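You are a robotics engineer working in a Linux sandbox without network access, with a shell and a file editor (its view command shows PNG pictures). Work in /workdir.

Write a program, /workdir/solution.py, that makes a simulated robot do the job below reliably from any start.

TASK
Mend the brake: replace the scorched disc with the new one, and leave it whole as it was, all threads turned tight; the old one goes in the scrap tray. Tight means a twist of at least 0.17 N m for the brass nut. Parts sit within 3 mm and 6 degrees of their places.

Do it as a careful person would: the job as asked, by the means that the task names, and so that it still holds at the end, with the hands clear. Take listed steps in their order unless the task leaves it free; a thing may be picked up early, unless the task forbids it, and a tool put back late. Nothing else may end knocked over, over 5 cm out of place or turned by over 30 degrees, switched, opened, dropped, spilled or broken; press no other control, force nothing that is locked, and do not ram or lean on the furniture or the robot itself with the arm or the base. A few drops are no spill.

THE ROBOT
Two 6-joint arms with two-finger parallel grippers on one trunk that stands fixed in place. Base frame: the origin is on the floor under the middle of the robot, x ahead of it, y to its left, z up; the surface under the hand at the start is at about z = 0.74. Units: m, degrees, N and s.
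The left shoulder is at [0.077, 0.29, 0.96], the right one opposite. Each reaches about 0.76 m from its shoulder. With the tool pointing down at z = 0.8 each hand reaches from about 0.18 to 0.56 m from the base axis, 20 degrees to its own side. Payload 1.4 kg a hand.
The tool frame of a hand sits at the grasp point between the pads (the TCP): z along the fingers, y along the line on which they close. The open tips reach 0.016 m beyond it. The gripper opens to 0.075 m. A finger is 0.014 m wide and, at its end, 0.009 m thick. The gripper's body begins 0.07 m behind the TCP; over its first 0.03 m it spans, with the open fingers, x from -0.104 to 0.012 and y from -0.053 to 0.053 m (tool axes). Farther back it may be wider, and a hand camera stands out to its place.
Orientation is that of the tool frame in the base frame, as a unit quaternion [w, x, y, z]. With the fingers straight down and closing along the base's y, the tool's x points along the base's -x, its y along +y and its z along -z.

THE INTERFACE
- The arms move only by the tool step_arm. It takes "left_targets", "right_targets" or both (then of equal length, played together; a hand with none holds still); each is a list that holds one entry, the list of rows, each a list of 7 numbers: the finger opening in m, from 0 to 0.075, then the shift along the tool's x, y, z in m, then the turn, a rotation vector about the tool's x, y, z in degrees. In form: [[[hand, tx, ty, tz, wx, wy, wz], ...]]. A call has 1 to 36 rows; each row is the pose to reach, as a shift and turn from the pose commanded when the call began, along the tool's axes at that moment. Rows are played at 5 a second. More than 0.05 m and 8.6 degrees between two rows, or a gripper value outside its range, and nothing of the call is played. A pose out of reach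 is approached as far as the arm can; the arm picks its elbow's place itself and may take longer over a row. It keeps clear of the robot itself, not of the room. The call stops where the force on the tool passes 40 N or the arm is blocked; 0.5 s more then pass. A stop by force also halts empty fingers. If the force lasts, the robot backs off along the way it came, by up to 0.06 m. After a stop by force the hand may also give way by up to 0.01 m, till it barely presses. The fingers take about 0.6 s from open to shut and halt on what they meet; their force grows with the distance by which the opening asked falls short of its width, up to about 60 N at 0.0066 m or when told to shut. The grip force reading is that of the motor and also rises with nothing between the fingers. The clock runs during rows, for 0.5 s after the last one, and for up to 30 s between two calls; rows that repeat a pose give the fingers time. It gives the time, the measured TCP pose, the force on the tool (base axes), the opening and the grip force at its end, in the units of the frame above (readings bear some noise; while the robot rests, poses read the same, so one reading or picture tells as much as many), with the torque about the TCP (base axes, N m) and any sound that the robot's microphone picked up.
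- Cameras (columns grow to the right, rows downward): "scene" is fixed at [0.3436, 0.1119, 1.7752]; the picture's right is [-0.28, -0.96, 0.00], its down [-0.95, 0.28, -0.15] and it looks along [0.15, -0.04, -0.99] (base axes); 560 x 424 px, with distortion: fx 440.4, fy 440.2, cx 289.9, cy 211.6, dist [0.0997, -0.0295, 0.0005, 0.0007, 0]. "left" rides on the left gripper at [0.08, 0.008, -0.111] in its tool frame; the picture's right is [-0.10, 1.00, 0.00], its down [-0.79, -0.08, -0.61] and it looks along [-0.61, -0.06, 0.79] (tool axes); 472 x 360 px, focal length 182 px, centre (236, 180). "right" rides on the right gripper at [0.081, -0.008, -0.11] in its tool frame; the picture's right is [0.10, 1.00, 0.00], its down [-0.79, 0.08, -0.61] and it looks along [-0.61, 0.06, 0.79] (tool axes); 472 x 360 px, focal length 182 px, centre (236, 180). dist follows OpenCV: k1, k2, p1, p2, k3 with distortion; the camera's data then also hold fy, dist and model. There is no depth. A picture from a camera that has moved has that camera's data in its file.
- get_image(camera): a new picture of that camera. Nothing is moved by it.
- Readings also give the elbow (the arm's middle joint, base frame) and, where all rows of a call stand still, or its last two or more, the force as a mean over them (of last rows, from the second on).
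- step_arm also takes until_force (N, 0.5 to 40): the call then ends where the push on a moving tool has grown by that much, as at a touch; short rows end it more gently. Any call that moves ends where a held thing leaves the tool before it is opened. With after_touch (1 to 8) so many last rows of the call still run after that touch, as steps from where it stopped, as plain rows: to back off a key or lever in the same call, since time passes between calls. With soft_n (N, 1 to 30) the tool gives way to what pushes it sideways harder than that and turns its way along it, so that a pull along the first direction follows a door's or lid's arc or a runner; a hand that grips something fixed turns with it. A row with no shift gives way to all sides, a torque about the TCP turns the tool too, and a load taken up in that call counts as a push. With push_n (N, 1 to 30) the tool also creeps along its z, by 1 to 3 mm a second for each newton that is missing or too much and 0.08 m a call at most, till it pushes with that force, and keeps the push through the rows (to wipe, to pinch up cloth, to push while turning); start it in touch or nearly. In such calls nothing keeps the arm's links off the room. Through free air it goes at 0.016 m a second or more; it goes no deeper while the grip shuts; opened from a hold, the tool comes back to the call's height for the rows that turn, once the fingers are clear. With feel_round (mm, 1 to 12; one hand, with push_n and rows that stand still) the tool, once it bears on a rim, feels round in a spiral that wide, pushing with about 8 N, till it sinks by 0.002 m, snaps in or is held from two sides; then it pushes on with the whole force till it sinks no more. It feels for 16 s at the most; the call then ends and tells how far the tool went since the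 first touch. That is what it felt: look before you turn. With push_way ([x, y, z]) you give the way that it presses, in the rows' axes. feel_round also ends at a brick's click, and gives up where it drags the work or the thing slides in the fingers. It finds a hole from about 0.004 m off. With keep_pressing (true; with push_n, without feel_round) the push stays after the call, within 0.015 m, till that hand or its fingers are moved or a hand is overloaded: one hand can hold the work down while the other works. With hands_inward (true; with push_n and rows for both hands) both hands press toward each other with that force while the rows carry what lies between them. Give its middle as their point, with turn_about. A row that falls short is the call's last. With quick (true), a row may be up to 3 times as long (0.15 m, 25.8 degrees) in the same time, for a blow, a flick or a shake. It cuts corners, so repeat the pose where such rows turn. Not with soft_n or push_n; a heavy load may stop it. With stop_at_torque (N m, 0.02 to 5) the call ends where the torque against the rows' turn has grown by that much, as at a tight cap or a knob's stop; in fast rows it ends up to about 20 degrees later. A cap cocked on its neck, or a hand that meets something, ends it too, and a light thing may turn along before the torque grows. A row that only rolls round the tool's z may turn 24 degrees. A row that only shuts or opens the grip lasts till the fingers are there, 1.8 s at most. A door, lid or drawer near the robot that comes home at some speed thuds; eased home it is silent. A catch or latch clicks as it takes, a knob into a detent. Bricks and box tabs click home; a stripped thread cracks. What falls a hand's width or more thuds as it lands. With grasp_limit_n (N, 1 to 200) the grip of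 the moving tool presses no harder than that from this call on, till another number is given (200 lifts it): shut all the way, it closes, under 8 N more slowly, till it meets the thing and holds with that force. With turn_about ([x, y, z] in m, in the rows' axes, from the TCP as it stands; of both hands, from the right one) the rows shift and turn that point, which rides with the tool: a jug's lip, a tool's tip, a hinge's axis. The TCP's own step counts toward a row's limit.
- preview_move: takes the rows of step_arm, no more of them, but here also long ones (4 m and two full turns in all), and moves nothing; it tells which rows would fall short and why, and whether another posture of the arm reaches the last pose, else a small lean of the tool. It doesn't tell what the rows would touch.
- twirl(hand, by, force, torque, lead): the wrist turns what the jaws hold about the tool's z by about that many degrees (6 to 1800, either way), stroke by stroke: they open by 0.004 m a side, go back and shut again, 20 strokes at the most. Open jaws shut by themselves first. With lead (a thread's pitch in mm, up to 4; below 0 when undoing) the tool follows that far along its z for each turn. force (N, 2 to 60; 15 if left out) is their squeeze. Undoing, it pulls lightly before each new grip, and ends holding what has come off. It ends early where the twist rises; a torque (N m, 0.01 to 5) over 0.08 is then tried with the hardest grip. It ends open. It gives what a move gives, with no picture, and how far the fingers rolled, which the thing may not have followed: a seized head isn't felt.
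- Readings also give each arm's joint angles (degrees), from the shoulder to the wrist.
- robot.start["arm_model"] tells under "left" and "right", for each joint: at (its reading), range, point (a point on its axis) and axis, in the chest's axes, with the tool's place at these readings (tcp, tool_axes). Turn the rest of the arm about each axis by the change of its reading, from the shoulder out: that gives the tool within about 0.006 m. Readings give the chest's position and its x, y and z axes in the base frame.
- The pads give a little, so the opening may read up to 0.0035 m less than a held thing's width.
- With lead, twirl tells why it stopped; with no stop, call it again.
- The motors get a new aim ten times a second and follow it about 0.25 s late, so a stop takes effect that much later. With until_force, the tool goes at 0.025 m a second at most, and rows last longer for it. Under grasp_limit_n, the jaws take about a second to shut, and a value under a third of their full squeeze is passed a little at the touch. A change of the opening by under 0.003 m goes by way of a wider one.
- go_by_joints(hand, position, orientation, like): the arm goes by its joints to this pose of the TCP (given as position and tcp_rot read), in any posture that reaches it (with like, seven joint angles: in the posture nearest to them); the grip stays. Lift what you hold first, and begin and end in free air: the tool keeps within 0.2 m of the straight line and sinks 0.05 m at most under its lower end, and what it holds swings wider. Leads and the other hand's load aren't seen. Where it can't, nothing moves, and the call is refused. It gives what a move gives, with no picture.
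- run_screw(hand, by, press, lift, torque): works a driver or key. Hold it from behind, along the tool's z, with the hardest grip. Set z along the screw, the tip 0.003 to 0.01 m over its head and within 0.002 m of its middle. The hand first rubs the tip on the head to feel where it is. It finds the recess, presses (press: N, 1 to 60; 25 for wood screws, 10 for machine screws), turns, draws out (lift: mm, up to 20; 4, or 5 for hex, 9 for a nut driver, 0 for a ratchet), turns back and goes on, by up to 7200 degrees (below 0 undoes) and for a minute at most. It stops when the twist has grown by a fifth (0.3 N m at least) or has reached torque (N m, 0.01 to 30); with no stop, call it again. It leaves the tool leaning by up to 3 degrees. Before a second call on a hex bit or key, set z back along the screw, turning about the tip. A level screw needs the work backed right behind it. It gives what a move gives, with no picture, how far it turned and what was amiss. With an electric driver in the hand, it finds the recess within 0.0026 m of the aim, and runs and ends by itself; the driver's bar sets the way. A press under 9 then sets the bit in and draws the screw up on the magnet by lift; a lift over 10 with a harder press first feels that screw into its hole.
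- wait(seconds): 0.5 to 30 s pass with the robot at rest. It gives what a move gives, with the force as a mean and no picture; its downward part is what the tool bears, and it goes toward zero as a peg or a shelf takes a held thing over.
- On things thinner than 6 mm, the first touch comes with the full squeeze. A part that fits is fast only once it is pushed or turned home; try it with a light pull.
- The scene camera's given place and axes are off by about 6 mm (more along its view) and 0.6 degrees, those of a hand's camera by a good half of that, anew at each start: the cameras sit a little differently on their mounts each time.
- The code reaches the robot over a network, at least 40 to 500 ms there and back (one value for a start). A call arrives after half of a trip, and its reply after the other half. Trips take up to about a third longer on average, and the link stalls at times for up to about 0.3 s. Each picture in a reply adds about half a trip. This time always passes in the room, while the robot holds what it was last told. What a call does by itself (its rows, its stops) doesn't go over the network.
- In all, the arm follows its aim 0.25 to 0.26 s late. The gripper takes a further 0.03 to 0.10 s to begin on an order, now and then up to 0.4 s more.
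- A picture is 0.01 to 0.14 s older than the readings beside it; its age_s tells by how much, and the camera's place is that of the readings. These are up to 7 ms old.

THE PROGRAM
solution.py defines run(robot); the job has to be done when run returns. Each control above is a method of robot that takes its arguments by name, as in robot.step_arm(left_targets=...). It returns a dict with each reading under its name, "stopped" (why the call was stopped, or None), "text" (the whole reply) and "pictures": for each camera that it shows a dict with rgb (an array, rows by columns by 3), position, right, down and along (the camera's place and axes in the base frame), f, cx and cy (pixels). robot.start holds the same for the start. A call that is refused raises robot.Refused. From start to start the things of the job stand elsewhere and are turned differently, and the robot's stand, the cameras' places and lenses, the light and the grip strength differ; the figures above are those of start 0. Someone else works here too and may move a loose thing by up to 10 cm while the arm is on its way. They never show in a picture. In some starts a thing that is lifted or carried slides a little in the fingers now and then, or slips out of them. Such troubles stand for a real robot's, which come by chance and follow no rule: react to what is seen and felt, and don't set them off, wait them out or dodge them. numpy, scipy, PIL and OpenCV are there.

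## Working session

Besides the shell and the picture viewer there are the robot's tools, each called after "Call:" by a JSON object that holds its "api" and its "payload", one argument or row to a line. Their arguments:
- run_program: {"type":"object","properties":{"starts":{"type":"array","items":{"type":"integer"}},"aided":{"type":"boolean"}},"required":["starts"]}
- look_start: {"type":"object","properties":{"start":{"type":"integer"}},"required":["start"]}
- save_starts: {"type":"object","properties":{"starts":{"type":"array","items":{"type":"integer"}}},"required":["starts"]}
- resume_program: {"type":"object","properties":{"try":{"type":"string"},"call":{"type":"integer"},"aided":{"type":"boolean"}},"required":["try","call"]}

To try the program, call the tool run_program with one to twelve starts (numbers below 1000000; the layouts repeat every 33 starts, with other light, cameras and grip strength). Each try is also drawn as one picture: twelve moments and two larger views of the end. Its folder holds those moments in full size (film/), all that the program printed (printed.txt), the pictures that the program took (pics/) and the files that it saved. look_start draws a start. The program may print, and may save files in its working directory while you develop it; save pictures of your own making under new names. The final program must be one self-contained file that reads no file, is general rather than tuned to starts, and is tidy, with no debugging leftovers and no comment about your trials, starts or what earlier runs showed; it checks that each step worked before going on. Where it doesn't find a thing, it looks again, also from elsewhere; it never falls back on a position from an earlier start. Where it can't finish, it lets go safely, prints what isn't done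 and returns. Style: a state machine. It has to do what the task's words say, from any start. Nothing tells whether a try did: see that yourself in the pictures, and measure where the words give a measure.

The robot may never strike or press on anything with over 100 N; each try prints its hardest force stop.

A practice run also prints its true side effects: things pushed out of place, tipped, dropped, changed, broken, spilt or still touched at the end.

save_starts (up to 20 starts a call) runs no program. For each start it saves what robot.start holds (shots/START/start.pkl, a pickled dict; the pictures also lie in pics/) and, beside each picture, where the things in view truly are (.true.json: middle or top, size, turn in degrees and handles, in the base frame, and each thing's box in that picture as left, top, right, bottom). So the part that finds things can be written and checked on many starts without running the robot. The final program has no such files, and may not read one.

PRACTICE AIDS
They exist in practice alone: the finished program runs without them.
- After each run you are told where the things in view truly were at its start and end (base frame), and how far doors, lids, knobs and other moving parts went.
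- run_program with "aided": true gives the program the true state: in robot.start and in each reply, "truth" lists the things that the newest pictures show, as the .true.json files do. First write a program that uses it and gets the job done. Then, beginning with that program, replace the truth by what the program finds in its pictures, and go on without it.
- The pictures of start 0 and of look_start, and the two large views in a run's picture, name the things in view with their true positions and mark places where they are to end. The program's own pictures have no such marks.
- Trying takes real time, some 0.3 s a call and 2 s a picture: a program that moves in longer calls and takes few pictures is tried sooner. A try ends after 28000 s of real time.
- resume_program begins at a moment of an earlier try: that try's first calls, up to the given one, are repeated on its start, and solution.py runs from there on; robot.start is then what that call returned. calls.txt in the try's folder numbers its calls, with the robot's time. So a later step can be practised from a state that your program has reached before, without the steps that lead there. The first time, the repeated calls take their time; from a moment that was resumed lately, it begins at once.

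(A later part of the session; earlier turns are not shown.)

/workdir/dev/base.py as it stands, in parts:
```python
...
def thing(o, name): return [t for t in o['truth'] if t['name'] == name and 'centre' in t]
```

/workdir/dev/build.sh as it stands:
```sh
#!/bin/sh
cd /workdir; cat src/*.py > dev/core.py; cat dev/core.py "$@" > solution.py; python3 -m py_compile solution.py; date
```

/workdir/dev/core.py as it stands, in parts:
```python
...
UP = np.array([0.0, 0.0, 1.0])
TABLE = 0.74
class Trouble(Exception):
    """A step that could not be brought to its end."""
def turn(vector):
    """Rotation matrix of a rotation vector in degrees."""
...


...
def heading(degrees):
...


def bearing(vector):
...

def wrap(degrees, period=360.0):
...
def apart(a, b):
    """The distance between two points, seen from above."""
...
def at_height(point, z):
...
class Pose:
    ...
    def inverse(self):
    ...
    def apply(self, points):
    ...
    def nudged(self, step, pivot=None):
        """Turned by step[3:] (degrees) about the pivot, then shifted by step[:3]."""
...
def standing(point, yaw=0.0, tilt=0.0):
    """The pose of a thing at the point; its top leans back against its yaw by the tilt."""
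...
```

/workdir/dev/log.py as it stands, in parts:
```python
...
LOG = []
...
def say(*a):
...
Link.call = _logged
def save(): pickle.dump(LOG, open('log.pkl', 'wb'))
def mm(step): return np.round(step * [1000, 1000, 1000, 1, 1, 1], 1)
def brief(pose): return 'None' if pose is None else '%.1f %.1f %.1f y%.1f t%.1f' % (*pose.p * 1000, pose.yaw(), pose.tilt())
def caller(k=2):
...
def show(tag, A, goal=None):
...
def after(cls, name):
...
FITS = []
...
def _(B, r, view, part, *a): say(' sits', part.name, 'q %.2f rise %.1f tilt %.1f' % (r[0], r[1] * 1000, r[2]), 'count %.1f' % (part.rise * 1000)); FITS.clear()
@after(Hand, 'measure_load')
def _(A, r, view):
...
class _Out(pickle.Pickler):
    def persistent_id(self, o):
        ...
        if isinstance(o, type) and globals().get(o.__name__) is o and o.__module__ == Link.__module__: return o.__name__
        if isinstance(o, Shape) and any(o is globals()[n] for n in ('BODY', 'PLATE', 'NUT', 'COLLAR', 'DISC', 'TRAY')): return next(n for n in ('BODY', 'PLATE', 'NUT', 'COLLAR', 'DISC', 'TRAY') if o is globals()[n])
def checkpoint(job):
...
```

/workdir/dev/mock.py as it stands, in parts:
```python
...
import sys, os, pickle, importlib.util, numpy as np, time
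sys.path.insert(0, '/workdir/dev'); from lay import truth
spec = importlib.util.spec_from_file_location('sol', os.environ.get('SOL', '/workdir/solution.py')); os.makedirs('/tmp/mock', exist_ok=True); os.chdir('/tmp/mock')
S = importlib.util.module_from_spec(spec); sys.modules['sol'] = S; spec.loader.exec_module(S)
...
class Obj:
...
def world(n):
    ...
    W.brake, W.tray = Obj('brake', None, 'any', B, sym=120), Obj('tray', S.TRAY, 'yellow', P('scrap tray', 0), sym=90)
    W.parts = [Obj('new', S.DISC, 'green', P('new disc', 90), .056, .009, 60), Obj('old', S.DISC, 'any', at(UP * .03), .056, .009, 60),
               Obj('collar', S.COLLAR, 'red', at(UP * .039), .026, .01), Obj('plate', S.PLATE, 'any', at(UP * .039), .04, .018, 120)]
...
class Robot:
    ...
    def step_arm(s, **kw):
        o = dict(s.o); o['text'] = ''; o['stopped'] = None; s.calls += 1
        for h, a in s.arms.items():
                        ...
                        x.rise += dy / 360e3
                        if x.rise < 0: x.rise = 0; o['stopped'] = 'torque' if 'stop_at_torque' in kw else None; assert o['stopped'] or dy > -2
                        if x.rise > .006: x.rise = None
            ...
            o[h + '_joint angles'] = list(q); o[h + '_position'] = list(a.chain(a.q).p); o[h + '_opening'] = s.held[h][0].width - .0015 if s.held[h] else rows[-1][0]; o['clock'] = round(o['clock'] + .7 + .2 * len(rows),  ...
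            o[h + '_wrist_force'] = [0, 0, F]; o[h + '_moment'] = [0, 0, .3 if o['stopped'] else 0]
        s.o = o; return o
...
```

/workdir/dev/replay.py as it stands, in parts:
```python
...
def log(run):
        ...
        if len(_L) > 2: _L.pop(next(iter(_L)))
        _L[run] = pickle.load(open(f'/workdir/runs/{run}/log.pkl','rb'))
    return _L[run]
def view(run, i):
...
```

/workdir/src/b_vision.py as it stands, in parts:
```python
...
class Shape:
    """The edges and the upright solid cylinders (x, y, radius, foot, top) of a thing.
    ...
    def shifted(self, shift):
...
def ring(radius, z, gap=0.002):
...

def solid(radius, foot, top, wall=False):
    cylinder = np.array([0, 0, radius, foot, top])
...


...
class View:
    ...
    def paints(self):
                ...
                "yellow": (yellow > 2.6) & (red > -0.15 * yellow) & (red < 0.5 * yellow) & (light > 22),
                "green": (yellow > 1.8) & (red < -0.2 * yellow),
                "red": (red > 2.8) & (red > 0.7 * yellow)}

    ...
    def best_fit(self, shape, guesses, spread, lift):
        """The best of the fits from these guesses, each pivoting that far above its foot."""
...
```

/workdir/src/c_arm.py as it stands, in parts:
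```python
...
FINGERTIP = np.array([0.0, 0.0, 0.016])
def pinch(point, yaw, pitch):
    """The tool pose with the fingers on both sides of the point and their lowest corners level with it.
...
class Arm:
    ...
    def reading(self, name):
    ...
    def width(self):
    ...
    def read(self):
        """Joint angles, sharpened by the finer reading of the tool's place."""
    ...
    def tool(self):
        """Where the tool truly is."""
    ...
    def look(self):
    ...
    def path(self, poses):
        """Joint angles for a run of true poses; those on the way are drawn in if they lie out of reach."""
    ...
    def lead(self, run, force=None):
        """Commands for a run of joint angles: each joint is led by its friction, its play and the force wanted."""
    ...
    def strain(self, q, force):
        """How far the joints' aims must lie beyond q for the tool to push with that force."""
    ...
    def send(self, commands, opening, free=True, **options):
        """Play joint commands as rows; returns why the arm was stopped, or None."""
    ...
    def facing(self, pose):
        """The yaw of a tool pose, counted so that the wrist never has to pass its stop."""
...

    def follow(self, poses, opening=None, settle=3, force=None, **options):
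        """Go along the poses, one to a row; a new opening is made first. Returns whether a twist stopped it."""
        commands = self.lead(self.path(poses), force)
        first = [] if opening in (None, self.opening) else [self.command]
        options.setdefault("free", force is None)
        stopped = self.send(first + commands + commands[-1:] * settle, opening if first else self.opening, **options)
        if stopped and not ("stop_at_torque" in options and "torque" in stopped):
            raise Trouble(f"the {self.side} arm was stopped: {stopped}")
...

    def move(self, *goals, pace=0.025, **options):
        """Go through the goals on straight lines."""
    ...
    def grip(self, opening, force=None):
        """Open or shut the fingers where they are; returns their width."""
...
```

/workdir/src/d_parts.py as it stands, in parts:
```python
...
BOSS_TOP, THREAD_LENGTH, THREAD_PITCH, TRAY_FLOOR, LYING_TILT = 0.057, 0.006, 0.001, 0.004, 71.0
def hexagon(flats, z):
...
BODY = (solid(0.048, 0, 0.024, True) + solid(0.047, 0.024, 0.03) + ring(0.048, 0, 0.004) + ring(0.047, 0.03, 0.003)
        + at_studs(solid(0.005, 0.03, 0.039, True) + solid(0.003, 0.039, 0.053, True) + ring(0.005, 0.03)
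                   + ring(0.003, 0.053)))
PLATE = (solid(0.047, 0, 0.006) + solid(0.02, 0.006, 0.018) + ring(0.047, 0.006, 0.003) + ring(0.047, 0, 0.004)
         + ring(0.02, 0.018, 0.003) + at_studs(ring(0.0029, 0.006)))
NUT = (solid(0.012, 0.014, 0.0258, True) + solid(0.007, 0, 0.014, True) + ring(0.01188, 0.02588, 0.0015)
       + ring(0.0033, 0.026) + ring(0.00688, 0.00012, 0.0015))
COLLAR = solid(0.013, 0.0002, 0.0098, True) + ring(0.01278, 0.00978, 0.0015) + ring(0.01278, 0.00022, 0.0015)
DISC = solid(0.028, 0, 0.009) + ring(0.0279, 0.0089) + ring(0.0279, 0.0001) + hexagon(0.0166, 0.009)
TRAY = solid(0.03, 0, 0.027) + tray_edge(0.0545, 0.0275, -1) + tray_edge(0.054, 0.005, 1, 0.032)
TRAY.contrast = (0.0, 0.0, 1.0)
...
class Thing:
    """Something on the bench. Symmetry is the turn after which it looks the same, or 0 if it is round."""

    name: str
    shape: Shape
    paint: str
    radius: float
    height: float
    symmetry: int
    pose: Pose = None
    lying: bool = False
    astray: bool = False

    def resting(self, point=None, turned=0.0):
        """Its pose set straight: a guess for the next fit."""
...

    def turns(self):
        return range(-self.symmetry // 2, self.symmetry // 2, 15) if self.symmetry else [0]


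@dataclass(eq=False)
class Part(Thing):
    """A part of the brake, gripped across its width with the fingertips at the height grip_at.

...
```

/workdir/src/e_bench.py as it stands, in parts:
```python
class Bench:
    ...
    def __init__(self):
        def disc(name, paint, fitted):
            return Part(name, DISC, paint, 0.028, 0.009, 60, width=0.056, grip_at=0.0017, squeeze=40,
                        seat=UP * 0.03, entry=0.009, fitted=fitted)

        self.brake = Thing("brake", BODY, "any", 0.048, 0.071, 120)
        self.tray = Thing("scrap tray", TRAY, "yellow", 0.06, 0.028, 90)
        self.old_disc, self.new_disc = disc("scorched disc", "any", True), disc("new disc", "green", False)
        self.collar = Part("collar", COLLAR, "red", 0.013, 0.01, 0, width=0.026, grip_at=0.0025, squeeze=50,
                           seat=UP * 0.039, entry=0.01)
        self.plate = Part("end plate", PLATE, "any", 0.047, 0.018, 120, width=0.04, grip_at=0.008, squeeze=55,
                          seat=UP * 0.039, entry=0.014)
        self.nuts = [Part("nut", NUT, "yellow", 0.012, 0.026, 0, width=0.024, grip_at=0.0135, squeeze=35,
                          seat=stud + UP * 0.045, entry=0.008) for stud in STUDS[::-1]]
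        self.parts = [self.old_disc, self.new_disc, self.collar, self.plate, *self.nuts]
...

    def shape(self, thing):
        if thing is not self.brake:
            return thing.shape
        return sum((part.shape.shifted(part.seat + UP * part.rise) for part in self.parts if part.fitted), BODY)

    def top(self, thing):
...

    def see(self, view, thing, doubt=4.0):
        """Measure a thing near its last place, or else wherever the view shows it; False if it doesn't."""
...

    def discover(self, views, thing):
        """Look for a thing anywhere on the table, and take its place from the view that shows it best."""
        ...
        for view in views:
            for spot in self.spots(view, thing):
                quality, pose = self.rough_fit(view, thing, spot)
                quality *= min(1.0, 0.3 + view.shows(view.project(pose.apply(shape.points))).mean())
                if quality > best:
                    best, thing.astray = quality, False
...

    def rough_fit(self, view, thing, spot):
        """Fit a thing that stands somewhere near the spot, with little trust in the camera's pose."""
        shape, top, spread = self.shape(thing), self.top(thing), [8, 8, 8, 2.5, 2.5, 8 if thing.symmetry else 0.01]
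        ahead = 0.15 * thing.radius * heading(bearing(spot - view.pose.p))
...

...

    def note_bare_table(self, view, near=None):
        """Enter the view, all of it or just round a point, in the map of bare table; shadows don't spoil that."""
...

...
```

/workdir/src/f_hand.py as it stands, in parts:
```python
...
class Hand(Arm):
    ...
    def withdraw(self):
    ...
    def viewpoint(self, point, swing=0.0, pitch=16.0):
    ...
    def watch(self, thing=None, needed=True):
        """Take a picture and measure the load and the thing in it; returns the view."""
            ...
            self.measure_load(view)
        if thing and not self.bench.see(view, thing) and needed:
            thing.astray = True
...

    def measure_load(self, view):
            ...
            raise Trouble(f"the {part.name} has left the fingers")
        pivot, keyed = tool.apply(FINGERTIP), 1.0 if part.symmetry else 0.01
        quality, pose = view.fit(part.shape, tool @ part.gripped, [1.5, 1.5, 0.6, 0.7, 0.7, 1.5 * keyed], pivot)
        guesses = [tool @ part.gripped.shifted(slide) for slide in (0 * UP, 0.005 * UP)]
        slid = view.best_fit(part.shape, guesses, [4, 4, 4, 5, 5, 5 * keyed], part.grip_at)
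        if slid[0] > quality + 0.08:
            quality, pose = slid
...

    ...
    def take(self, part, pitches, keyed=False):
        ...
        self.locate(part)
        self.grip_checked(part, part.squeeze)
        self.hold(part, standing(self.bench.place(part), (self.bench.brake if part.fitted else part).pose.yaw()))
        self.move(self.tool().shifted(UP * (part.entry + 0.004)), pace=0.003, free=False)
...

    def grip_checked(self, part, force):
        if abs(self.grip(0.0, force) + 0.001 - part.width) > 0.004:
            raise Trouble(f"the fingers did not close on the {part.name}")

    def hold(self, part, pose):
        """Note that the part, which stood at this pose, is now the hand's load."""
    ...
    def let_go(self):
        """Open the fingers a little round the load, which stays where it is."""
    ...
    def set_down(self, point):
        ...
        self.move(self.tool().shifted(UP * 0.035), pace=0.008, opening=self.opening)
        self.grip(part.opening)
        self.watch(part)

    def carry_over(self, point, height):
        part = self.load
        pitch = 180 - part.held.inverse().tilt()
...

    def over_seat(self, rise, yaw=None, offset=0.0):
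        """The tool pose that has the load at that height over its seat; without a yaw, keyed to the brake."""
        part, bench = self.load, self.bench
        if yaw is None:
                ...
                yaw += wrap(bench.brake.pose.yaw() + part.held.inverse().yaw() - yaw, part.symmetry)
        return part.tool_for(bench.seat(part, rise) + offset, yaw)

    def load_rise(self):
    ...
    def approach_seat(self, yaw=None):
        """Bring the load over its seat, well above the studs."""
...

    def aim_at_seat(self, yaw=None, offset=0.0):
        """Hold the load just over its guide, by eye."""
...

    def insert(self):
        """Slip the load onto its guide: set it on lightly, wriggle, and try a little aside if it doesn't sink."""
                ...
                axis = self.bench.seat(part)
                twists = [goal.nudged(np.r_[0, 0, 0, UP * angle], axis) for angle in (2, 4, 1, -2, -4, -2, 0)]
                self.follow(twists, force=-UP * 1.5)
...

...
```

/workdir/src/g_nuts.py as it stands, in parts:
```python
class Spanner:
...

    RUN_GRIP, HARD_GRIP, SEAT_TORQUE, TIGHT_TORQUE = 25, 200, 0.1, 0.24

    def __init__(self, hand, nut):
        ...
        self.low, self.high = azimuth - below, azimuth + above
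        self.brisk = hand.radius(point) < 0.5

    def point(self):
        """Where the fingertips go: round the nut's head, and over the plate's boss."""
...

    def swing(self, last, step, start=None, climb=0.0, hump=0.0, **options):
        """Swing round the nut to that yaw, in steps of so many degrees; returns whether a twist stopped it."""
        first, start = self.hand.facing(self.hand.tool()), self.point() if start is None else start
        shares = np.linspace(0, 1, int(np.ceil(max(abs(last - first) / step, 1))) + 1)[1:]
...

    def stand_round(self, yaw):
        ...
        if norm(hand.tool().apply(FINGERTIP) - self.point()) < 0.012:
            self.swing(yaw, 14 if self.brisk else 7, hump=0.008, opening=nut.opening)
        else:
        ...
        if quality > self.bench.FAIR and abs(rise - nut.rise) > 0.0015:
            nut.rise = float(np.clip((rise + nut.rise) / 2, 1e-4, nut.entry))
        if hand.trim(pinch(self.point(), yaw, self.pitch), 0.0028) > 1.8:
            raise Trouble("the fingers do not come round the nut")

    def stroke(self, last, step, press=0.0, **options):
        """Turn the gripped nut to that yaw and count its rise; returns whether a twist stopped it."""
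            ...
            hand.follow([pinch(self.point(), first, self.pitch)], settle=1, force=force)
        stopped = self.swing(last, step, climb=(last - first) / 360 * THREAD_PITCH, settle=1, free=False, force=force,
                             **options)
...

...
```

```bash
cd /workdir; for r in 017_start4 017_start9; do grep TQ runs/$r/dev.txt | awk '{printf "%s:%s%s ", $3, $8, ($9==""?"":$9 $10)} END {print ""}' | fold -w 220; done
```

```text
nut: 1.0:-0.10 2.0:-0.17 3.0:-0.14 4.0:-0.12(-87.0,-90.0) 5.0:-0.17 7.0:-0.15 9.0:-0.14 11.0:-0.16(-80.0,-90.0) 16.0:-0.11 21.0:-0.06 26.0:-0.08 31.0:-0.10(-60.0,-90.0) 26.0:0.04 21.0:0.08 16.0:0.07 14.0:0.07(-76.0,-90.0
) 12.0:0.10 10.0:0.07 8.0:0.14 6.0:0.08(-83.0,-90.0) 4.0:0.10 2.0:0.10 0.0:0.16 -2.0:0.18(-91.0,-90.0) -4.0:0.17 -6.0:0.19 -8.0:0.22 -10.0:0.24(-98.0,-90.0) -12.0:0.27 -14.0:0.30 -16.0:0.31 -18.0:0.34(-106.0,-90.0) -20.0
:0.33 -22.0:0.33 -24.0:0.39 -26.0:0.25(-108.0,-90.0) -28.0:0.34 -30.0:0.37 -32.0:0.40 nut: 1.0:-0.07 2.0:-0.12 3.0:-0.10 4.0:-0.13(-88.0,-90.0) 5.0:-0.13 7.0:-0.15 9.0:-0.14 11.0:-0.10(-81.0,-90.0) 16.0:-0.10 21.0:-0.11 
26.0:-0.09 31.0:-0.10(-61.0,-90.0) 26.0:0.06 21.0:0.06 16.0:0.06 14.0:0.07(-77.0,-90.0) 12.0:0.09 10.0:0.10 8.0:0.14 6.0:0.10(-86.0,-90.0) 4.0:0.17 2.0:0.17 0.0:0.16 -2.0:0.15(-93.0,-90.0) -4.0:0.19 -6.0:0.20 -8.0:0.25 -
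10.0:0.22(-101.0,-90.0) -12.0:0.30 -14.0:0.33 -16.0:0.35 -18.0:0.38(-108.0,-90.0) -20.0:0.38 -22.0:0.46 -24.0:0.46 -26.0:0.39(-113.0,-90.0) -28.0:0.36 -30.0:0.39 -32.0:0.41 
nut: 1.0:-0.16 2.0:-0.18 3.0:-0.14 4.0:-0.14(-87.0,-90.0) 5.0:-0.14 7.0:-0.12 9.0:-0.12 11.0:-0.13(-79.0,-90.0) 16.0:-0.08 21.0:-0.12 26.0:-0.04 31.0:-0.13(-59.0,-90.0) 26.0:0.09 21.0:0.03 16.0:0.07 14.0:0.10(-75.0,-90.0
) 12.0:0.09 10.0:0.13 8.0:0.12 6.0:0.09(-82.0,-90.0) 4.0:0.09 2.0:0.17 0.0:0.13 -2.0:0.13(-89.0,-90.0) -4.0:0.16 -6.0:0.20 -8.0:0.19 -10.0:0.22(-95.0,-90.0) -12.0:0.23 -14.0:0.26 -16.0:0.26 -18.0:0.29(-103.0,-90.0) -20.0
:0.29 -22.0:0.39 -24.0:0.40 -26.0:0.38(-108.0,-90.0) -28.0:0.40 -30.0:0.44 -32.0:0.48 nut: 1.0:-0.11 2.0:-0.16 3.0:-0.14 4.0:-0.14(-87.0,-90.0) 5.0:-0.13 7.0:-0.12 9.0:-0.13 11.0:-0.09(-80.0,-90.0) 16.0:-0.11 21.0:-0.10 
26.0:-0.12 31.0:-0.07(-60.0,-90.0) 26.0:0.05 21.0:0.05 16.0:0.07 14.0:0.11(-76.0,-90.0) 12.0:0.07 10.0:0.09 8.0:0.09 6.0:0.09(-84.0,-90.0) 4.0:0.12 2.0:0.11 0.0:0.15 -2.0:0.14(-91.0,-90.0) -4.0:0.20 -6.0:0.18 -8.0:0.22 -
10.0:0.23(-99.0,-90.0) -12.0:0.26 -14.0:0.28 -16.0:0.34 -18.0:0.32(-106.0,-90.0) -20.0:0.37 -22.0:0.38 -24.0:0.36 -26.0:0.31(-110.0,-90.0) -28.0:0.30 -30.0:0.32 -32.0:0.37 
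```

```bash
cd /workdir; cp -r src src_bak_ctx_1540; cat > /tmp/ed1.py <<'EOF'
import sys; sys.path.insert(0,'/workdir/dev'); from sub import sub
sub('b_vision.py',
('''def solid(radius, foot, top, wall=False):''',
'''def far_rim(radius, z):
    """The half of a ring that lies away from the eye."""
    edge = ring(radius, z)
    return Shape(edge.points, edge.tangents, np.cross(UP, edge.tangents))


def solid(radius, foot, top, wall=False):'''),
('''                "green": (yellow''', '''                "dark": (light < 0.62 * np.median(light[blue])) & (yellow > 1.5) & (red > 0),
                "green": (yellow'''))
sub('c_arm.py',
('''    def follow(self, poses, opening=None, settle=3, force=None, **options):
        """Go along the poses, one to a row; a new opening is made first. Returns whether a twist stopped it."""
        commands = self.lead(self.path(poses), force)
        first = [] if opening in (None, self.opening) else [self.command]
        options.setdefault("free", force is None)
        stopped = self.send(first + commands + commands[-1:] * settle, opening if first else self.opening, **options)
''','''    def follow(self, poses, opening=None, settle=3, force=None, ease=False, **options):
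        """Go along the poses, one to a row; a new opening is made first, and ease takes the force off at the end.

        Returns whether a twist stopped it.
        """
        run = self.path(poses)
        commands = self.lead(run, force)
        first = [] if opening in (None, self.opening) else [self.command]
        last = commands[-1:] * settle + [commands[-1] - self.strain(run[-1], force)] * 2 * ease
        options.setdefault("free", force is None)
        stopped = self.send(first + commands + last, opening if first else self.opening, **options)
'''))
sub('d_parts.py',
('''hexagon(0.0166, 0.009)
''','''hexagon(0.0172, 0.009)
SCORCHED = solid(0.028, 0, 0.009, True) + far_rim(0.0279, 0.0089) + ring(0.0279, 0.0001)
'''),
('''    """Something on the bench. Symmetry is the turn after which it looks the same, or 0 if it is round."""
''','''    """Something on the bench.

    Symmetry is the turn after which it looks the same, or 0 if it is round; fair is the least share of its
    outline that a picture has to show.
    """
'''),
('''    symmetry: int
''','''    symmetry: int
    fair: float
'''),
('''if self.symmetry else [0]
''','''if self.symmetry else [0]

    def spread(self, shift, rise, lean, twist):
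        """The doubt of a guess at its pose; a hexagon is a faint mark, so a fit is left free to follow it."""
        return [shift, shift, rise, lean, lean, {0: 0.01, 60: 40}.get(self.symmetry, twist)]
'''))
sub('e_bench.py',
('''        def disc(name, paint, fitted):
            return Part(name, DISC, paint, 0.028, 0.009, 60, width=0.056, grip_at=0.0017, squeeze=40,
                        seat=UP * 0.03, entry=0.009, fitted=fitted)

        self.brake = Thing("brake", BODY, "any", 0.048, 0.071, 120)
        self.tray = Thing("scrap tray", TRAY, "yellow", 0.06, 0.028, 90)
        self.old_disc, self.new_disc = disc("scorched disc", "any", True), disc("new disc", "green", False)
        self.collar = Part("collar", COLLAR, "red", 0.013, 0.01, 0, width=0.026, grip_at=0.0025, squeeze=50,
                           seat=UP * 0.039, entry=0.01)
        self.plate = Part("end plate", PLATE, "any", 0.047, 0.018, 120, width=0.04, grip_at=0.008, squeeze=55,
                          seat=UP * 0.039, entry=0.014)
        self.nuts = [Part("nut", NUT, "yellow", 0.012, 0.026, 0, width=0.024, grip_at=0.0135, squeeze=35,
''','''        disc = dict(width=0.056, grip_at=0.0017, squeeze=40, seat=UP * 0.03, entry=0.009)
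        self.brake = Thing("brake", BODY, "any", 0.048, 0.071, 120, 0.4)
        self.tray = Thing("scrap tray", TRAY, "yellow", 0.06, 0.028, 90, 0.33)
        self.old_disc = Part("scorched disc", SCORCHED, "dark", 0.028, 0.009, 0, 0.45, **disc)
        self.new_disc = Part("new disc", DISC, "green", 0.028, 0.009, 60, 0.45, fitted=False, **disc)
        self.collar = Part("collar", COLLAR, "red", 0.013, 0.01, 0, 0.5, width=0.026, grip_at=0.0025, squeeze=50,
                           seat=UP * 0.039, entry=0.01)
        self.plate = Part("end plate", PLATE, "any", 0.047, 0.018, 120, 0.42, width=0.04, grip_at=0.008, squeeze=55,
                          seat=UP * 0.039, entry=0.014)
        self.nuts = [Part("nut", NUT, "yellow", 0.012, 0.026, 0, 0.52, width=0.024, grip_at=0.0135, squeeze=35,
'''),
('''    def shape(self, thing):
        if thing is not self.brake:
            return thing.shape
        return sum((part.shape.shifted(part.seat + UP * part.rise) for part in self.parts if part.fitted), BODY)
''','''    def shape(self, thing, without=None):
        if thing is not self.brake:
            return thing.shape
        return sum((part.shape.shifted(part.seat + UP * part.rise) for part in self.parts
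                    if part.fitted and part is not without), BODY)
'''),
(open('/workdir/src/e_bench.py').read().split('    def see(')[1].split('    def discover(')[0],
'''self, view, thing, rise_doubt):
        """Measure a thing near its last place, or else wherever the view shows it; False if it doesn't."""
        shape, top, last = self.shape(thing), self.top(thing), thing.pose.p
        if abs(last[2] - TABLE) < 0.004:
            last = at_height(last, (last[2] + TABLE) / 2)

        def fit(places, turns, shift, twist):
            guesses = [thing.resting(at_height(place, last[2]), turned) for place in places for turned in turns]
            return view.best_fit(shape, guesses, thing.spread(shift, rise_doubt, 0.5, twist), top)

        def rough_fits():
            for radius, step in ((0.006, 60), (0.013, 45)):
                yield fit([last + radius * heading(angle) for angle in range(0, 360, step)], [0], 10, 8)[1]
            spots = [spot for spot in self.spots(view, thing) if apart(spot, last) < 0.15]
            yield fit([last] + spots[:2], thing.turns(), 10, 8)[1]

        turns, others = np.array([0] if thing is self.brake else thing.turns()), rough_fits()
        quality, pose = fit([last], turns, 4, 3)
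        while quality < thing.fair + 0.1 and (rough := next(others, None)):
            second = fit([rough.p], turns + wrap(rough.yaw() - thing.pose.yaw()), 4, 3)
            if second[0] > quality + 0.04:
                quality, pose = second
        if quality > thing.fair:
            thing.pose = pose
        return quality > thing.fair

'''),
('''            for spot in self.spots(view, thing):
                quality, pose = self.rough_fit''','''            for spot in self.spots(view, thing):
                if thing.pose and apart(spot, thing.pose.p) > 0.25:
                    continue
                quality, pose = self.rough_fit'''),
('''[8, 8, 8, 2.5, 2.5, 8 if thing.symmetry else 0.01]''', '''thing.spread(8, 8, 2.5, 8)'''),
('''    def note_bare_table(''','''    def lift(self, view, nut):
        """By how much a pull at this nut has tipped the brake up there."""
        seat, out = self.seat(nut), heading(bearing(self.seat(nut) - self.brake.pose.p))
        edge = self.brake.pose.p - self.brake.radius * out
        guesses = [self.brake.pose.nudged(np.r_[0, 0, 0, np.cross(out, UP) * angle], edge) for angle in (0, 2, 4, 6, 9)]
        pose = view.best_fit(self.shape(self.brake, nut), guesses, [3, 3, 2, 3, 3, 3], self.top(self.brake) / 2)[1]
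        return pose.apply(nut.seat)[2] - seat[2]

    def note_bare_table('''))
sub('f_hand.py',
('''not self.bench.see(view, thing) and''','''not self.bench.see(view, thing, 1.2 if self.side == "left" else 3) and'''),
('''        pivot, keyed = tool.apply(FINGERTIP), 1.0 if part.symmetry else 0.01
        quality, pose = view.fit(part.shape, tool @ part.gripped, [1.5, 1.5, 0.6, 0.7, 0.7, 1.5 * keyed], pivot)
        guesses = [tool @ part.gripped.shifted(slide) for slide in (0 * UP, 0.005 * UP)]
        slid = view.best_fit(part.shape, guesses, [4, 4, 4, 5, 5, 5 * keyed], part.grip_at)
''','''        guesses = [tool @ part.gripped @ standing(0 * UP, turned) for turned in (0, -15, 15)[:1 + 2 * (part.symmetry == 60)]]
        quality, pose = view.best_fit(part.shape, guesses, part.spread(1.5, 0.6, 0.7, 1.5), part.grip_at)
        guesses = [tool @ part.gripped.shifted(slide) for slide in (0 * UP, 0.005 * UP)]
        slid = view.best_fit(part.shape, guesses, part.spread(4, 4, 5, 5), part.grip_at)
'''),
('''        self.grip(part.opening)
        self.watch(part)
''','''        self.grip(part.opening)
        if point[2] > TABLE:
            self.move(self.viewpoint(point + UP * 0.065, pitch=20))
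        self.watch(part)
'''),
('''    def over_seat(self, rise, yaw=None, offset=0.0):
        """The tool pose that has the load at that height over its seat; without a yaw, keyed to the brake."""
''','''    def over_seat(self, rise, yaw=None, offset=0 * UP):
        """The tool pose that has the load at that height over its seat, with an offset that turns with the hand.

        Without a yaw, it is keyed to the brake.
        """
'''),
('''bench.seat(part, rise) + offset, yaw)''','''bench.seat(part, rise) + turn(UP * yaw) @ offset, yaw)'''),
('''def aim_at_seat(self, yaw=None, offset=0.0)''','''def aim_at_seat(self, yaw=None, offset=0 * UP)'''),
('''(2, 4, 1, -2, -4, -2, 0)''','''(2, 4, 6, 3, 0, -2, -4, -6, -3, 0)'''))
s=open('/workdir/src/g_nuts.py').read()
head=s.split('    def stroke(')[0]
head=head.replace('''    RUN_GRIP, HARD_GRIP, SEAT_TORQUE, TIGHT_TORQUE = 25, 200, 0.1, 0.24
''','''    RUN_GRIP, HARD_GRIP = 25, 200
    SEAT_TORQUE, LEAST_TORQUE, TIGHT_TORQUE = 0.1, 0.21, 0.26
''').replace('''        self.brisk = hand.radius(point) < 0.5
''','''        self.step = 14 if hand.radius(point) < 0.5 else 7
        self.travel = (above + below) / 360 * THREAD_PITCH
''').replace('14 if self.brisk else 7','self.step').replace('last, step, start=None, climb','last, step, climb').replace('self.point() if start is None else start','self.point()').replace('0.0028) > 1.8','0.0028) > 2.2').replace('1e-4, nut.entry','0, nut.entry')
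open('/workdir/src/g_nuts.py','w').write(head+'''    def seize(self, squeeze, press):
        """Grip the nut and press on it, which keeps the light brake from sliding on the table."""
        hand = self.hand
        hand.follow([pinch(self.point(), hand.facing(hand.tool()), self.pitch)], opening=0.0, settle=1,
                    force=-UP * press, grasp_limit_n=squeeze)
        hand.check_grip(self.nut)

    def stroke(self, last, step, squeeze, press, **options):
        """Turn the nut to that yaw and count its rise; returns whether a twist stopped it."""
        hand, first = self.hand, self.hand.facing(self.hand.tool())
        self.seize(squeeze, press)
        stopped = self.swing(last, step, climb=(last - first) / 360 * THREAD_PITCH, settle=1, force=-UP * press,
                             ease=True, **options)
        hand.check_grip(self.nut)
        self.nut.rise += (hand.facing(hand.tool()) - first) / 360 * THREAD_PITCH
        return stopped

    def comes_off(self):
        """Pull gently at the gripped nut: True if it leaves the brake, else the hand is back where it was."""
        hand, start = self.hand, self.hand.tool()
        for pull in (1, 2, 3, 4):
            hand.move(start.shifted(UP * 0.004), settle=2, force=UP * pull)
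            rise = hand.tool().p[2] - start.p[2]
            lift = self.bench.lift(hand.look(), self.nut) if rise > 0.003 else 0.0
            if rise - lift > 0.005:
                return True
            if lift > 0.002:
                break
        hand.move(start, pace=0.003, free=False, settle=1)
        return False

    def leave(self):
        self.hand.grip(self.nut.opening)
        self.hand.withdraw()

    def undo(self):
        """Unscrew the nut till it is the hand's load; no stroke ends just where the thread does."""
        hand, nut, doubt = self.hand, self.nut, 0.00015
        for count in range(int(2 * THREAD_LENGTH / self.travel)):
            self.stand_round(self.low)
            last, left = self.high, THREAD_LENGTH - nut.rise
            if left > 2 * doubt and abs(left - self.travel) < doubt:
                last = self.low + (left - doubt) / THREAD_PITCH * 360
            if nut.tight or (count % 5 == 4 and nut.rise < 0.002):
                self.stroke(self.low + 30, 5, self.HARD_GRIP, 12)
                nut.tight = False
            self.stroke(last, self.step, self.RUN_GRIP, 5)
            if nut.rise > THREAD_LENGTH + 0.8 * doubt:
                hand.grip(0.0, nut.squeeze)
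                held = hand.tool().inverse() @ standing(self.bench.seat(nut, THREAD_LENGTH))
                if self.comes_off():
                    hand.hold(nut, hand.tool() @ held)
                    hand.withdraw()
                    hand.watch(self.bench.brake)
                    return
                nut.rise = THREAD_LENGTH - doubt
        raise Trouble("a nut does not come off")

    def start(self):
        """Set the held nut on its stud and turn it till the thread has taken it."""
        hand, nut = self.hand, self.nut
        hand.approach_seat(self.high)
        for ahead in (0, 0.0025, -0.0025, 0.0045, 0, -0.0045):
            offset = ahead * heading(0)
            hand.aim_at_seat(self.high, offset)
            hand.move(hand.over_seat(THREAD_LENGTH, self.high, offset), pace=0.002, force=-UP * 3)
            yaws = np.linspace(self.high, self.low, int((self.high - self.low) / 7) + 2)[1:]
            hand.follow([hand.over_seat(THREAD_LENGTH, yaw, offset) for yaw in yaws], settle=1, force=-UP * 3)
            if hand.load_rise() < nut.entry + 0.001 and not self.comes_off():
                hand.let_go()
                nut.fitted, nut.rise = True, THREAD_LENGTH - self.travel
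                return
            hand.move(*[hand.over_seat(nut.entry + 0.012, yaw) for yaw in (self.low, self.high)])
        raise Trouble("a nut does not take the thread")

    def run_down(self):
        """Screw the nut down till it bears on the plate."""
        for _ in range(int(2 * THREAD_LENGTH / self.travel)):
            self.stand_round(self.high)
            way = (5, 30, 12) if self.nut.rise - self.travel < 0.0008 else (self.step, self.RUN_GRIP, 5)
            stopped = self.stroke(self.low, *way, stop_at_torque=self.SEAT_TORQUE)
            if self.nut.rise < (0.001 if stopped else -0.0003):
                self.nut.rise = 0.0
                return self.leave()
        raise Trouble("a nut does not come down on the plate")

    def tighten(self):
        """Turn the nut on in small steps till the twist, less that of the empty hand's friction, is enough."""
        hand, nut, first = self.hand, self.nut, min((self.low + self.high) / 2 + 25, self.high - 10)
        self.stand_round(first + 10)
        self.swing(first, 3)
        friction, twists = hand.reading("moment")[2], []
        self.seize(self.HARD_GRIP, 15)
        for yaw in np.arange(first - 5, max(first - 61, self.low), -5):
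            self.swing(yaw, 2.5, force=-UP * 15)
            twists.append(hand.reading("moment")[2] - friction)
            if twists[-1] > self.TIGHT_TORQUE:
                break
        nut.tight = twists[-1] > self.TIGHT_TORQUE or np.median(twists[-3:]) > self.LEAST_TORQUE
        hand.ease()
        self.leave()
        if not nut.tight:
            nut.rise = 0.0006
            raise Trouble("a nut did not come tight")
''')
sub('f_hand.py',
('''        self.grip_checked(part, part.squeeze)
''','''        self.grip(0.0, part.squeeze)
        self.check_grip(part)
'''),
('''    def grip_checked(self, part, force):
        if abs(self.grip(0.0, force) + 0.001 - part.width) > 0.004:
            raise Trouble(f"the fingers did not close on the {part.name}")
''','''    def check_grip(self, part):
        if abs(self.width() + 0.001 - part.width) > 0.004:
            raise Trouble(f"the fingers do not hold the {part.name}")
'''))
sub('/workdir/dev/log.py', ("if isinstance(o, Shape) and any(o is globals()[n] for n in ('BODY', 'PLATE', 'NUT', 'COLLAR', 'DISC', 'TRAY')): return next(n for n in ('BODY', 'PLATE', 'NUT', 'COLLAR', 'DISC', 'TRAY') if o is globals()[n])",
"if isinstance(o, Shape): return next((n for n in ('BODY', 'PLATE', 'NUT', 'COLLAR', 'DISC', 'TRAY', 'SCORCHED') if o is globals()[n]), None)"),
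("@after(Hand, 'measure_load')", "@after(Bench, 'lift')\ndef _(B, r, *a): say(' lift %.1f q %.2f' % (r * 1000, FITS[-1])); FITS.clear()\n@after(Hand, 'measure_load')"))
sub('/workdir/dev/mock.py', ("Obj('old', S.DISC, 'any', at(UP * .03), .056, .009, 60)", "Obj('old', S.SCORCHED, 'dark', at(UP * .03), .056, .009, 0)"),
("if x.rise < 0: x.rise = 0; o['stopped'] = 'torque' if 'stop_at_torque' in kw else None; assert o['stopped'] or dy > -2", "if x.rise < 0: x.rise = 0; o['stopped'] = 'torque' if 'stop_at_torque' in kw else None; o['tq'] = .3"),
("o = dict(s.o); o['text'] = '';", "o = dict(s.o); o['tq'] = 0; o['text'] = '';"), ("[0, 0, .3 if o['stopped'] else 0]", "[0, 0, o['tq']]"))
EOF
python3 /tmp/ed1.py && dev/build.sh dev/log.py && cd dev && export OMP_NUM_THREADS=1 && python3 --version && python3 mock.py 0 3
```

```text
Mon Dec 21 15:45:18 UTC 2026
Python 3.13.15
start 0 The brake is mended.
   clock 1408.0 calls 464 pics 179 cpu 41 [('l', 'collar', 24), ('l', 'new', 24), ('l', 'nut', 12), ('l', 'nut', 28), ('l', 'old', 24), ('l', 'plate', 24), ('r', 'old', 24)]
start 3 The brake is mended.
   clock 1493.6 calls 470 pics 174 cpu 44 [('l', 'collar', 24), ('l', 'new', 24), ('l', 'nut', 12), ('l', 'nut', 20), ('l', 'nut', 24), ('l', 'nut', 36), ('l', 'old', 24), ('l', 'plate', 24)]
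```

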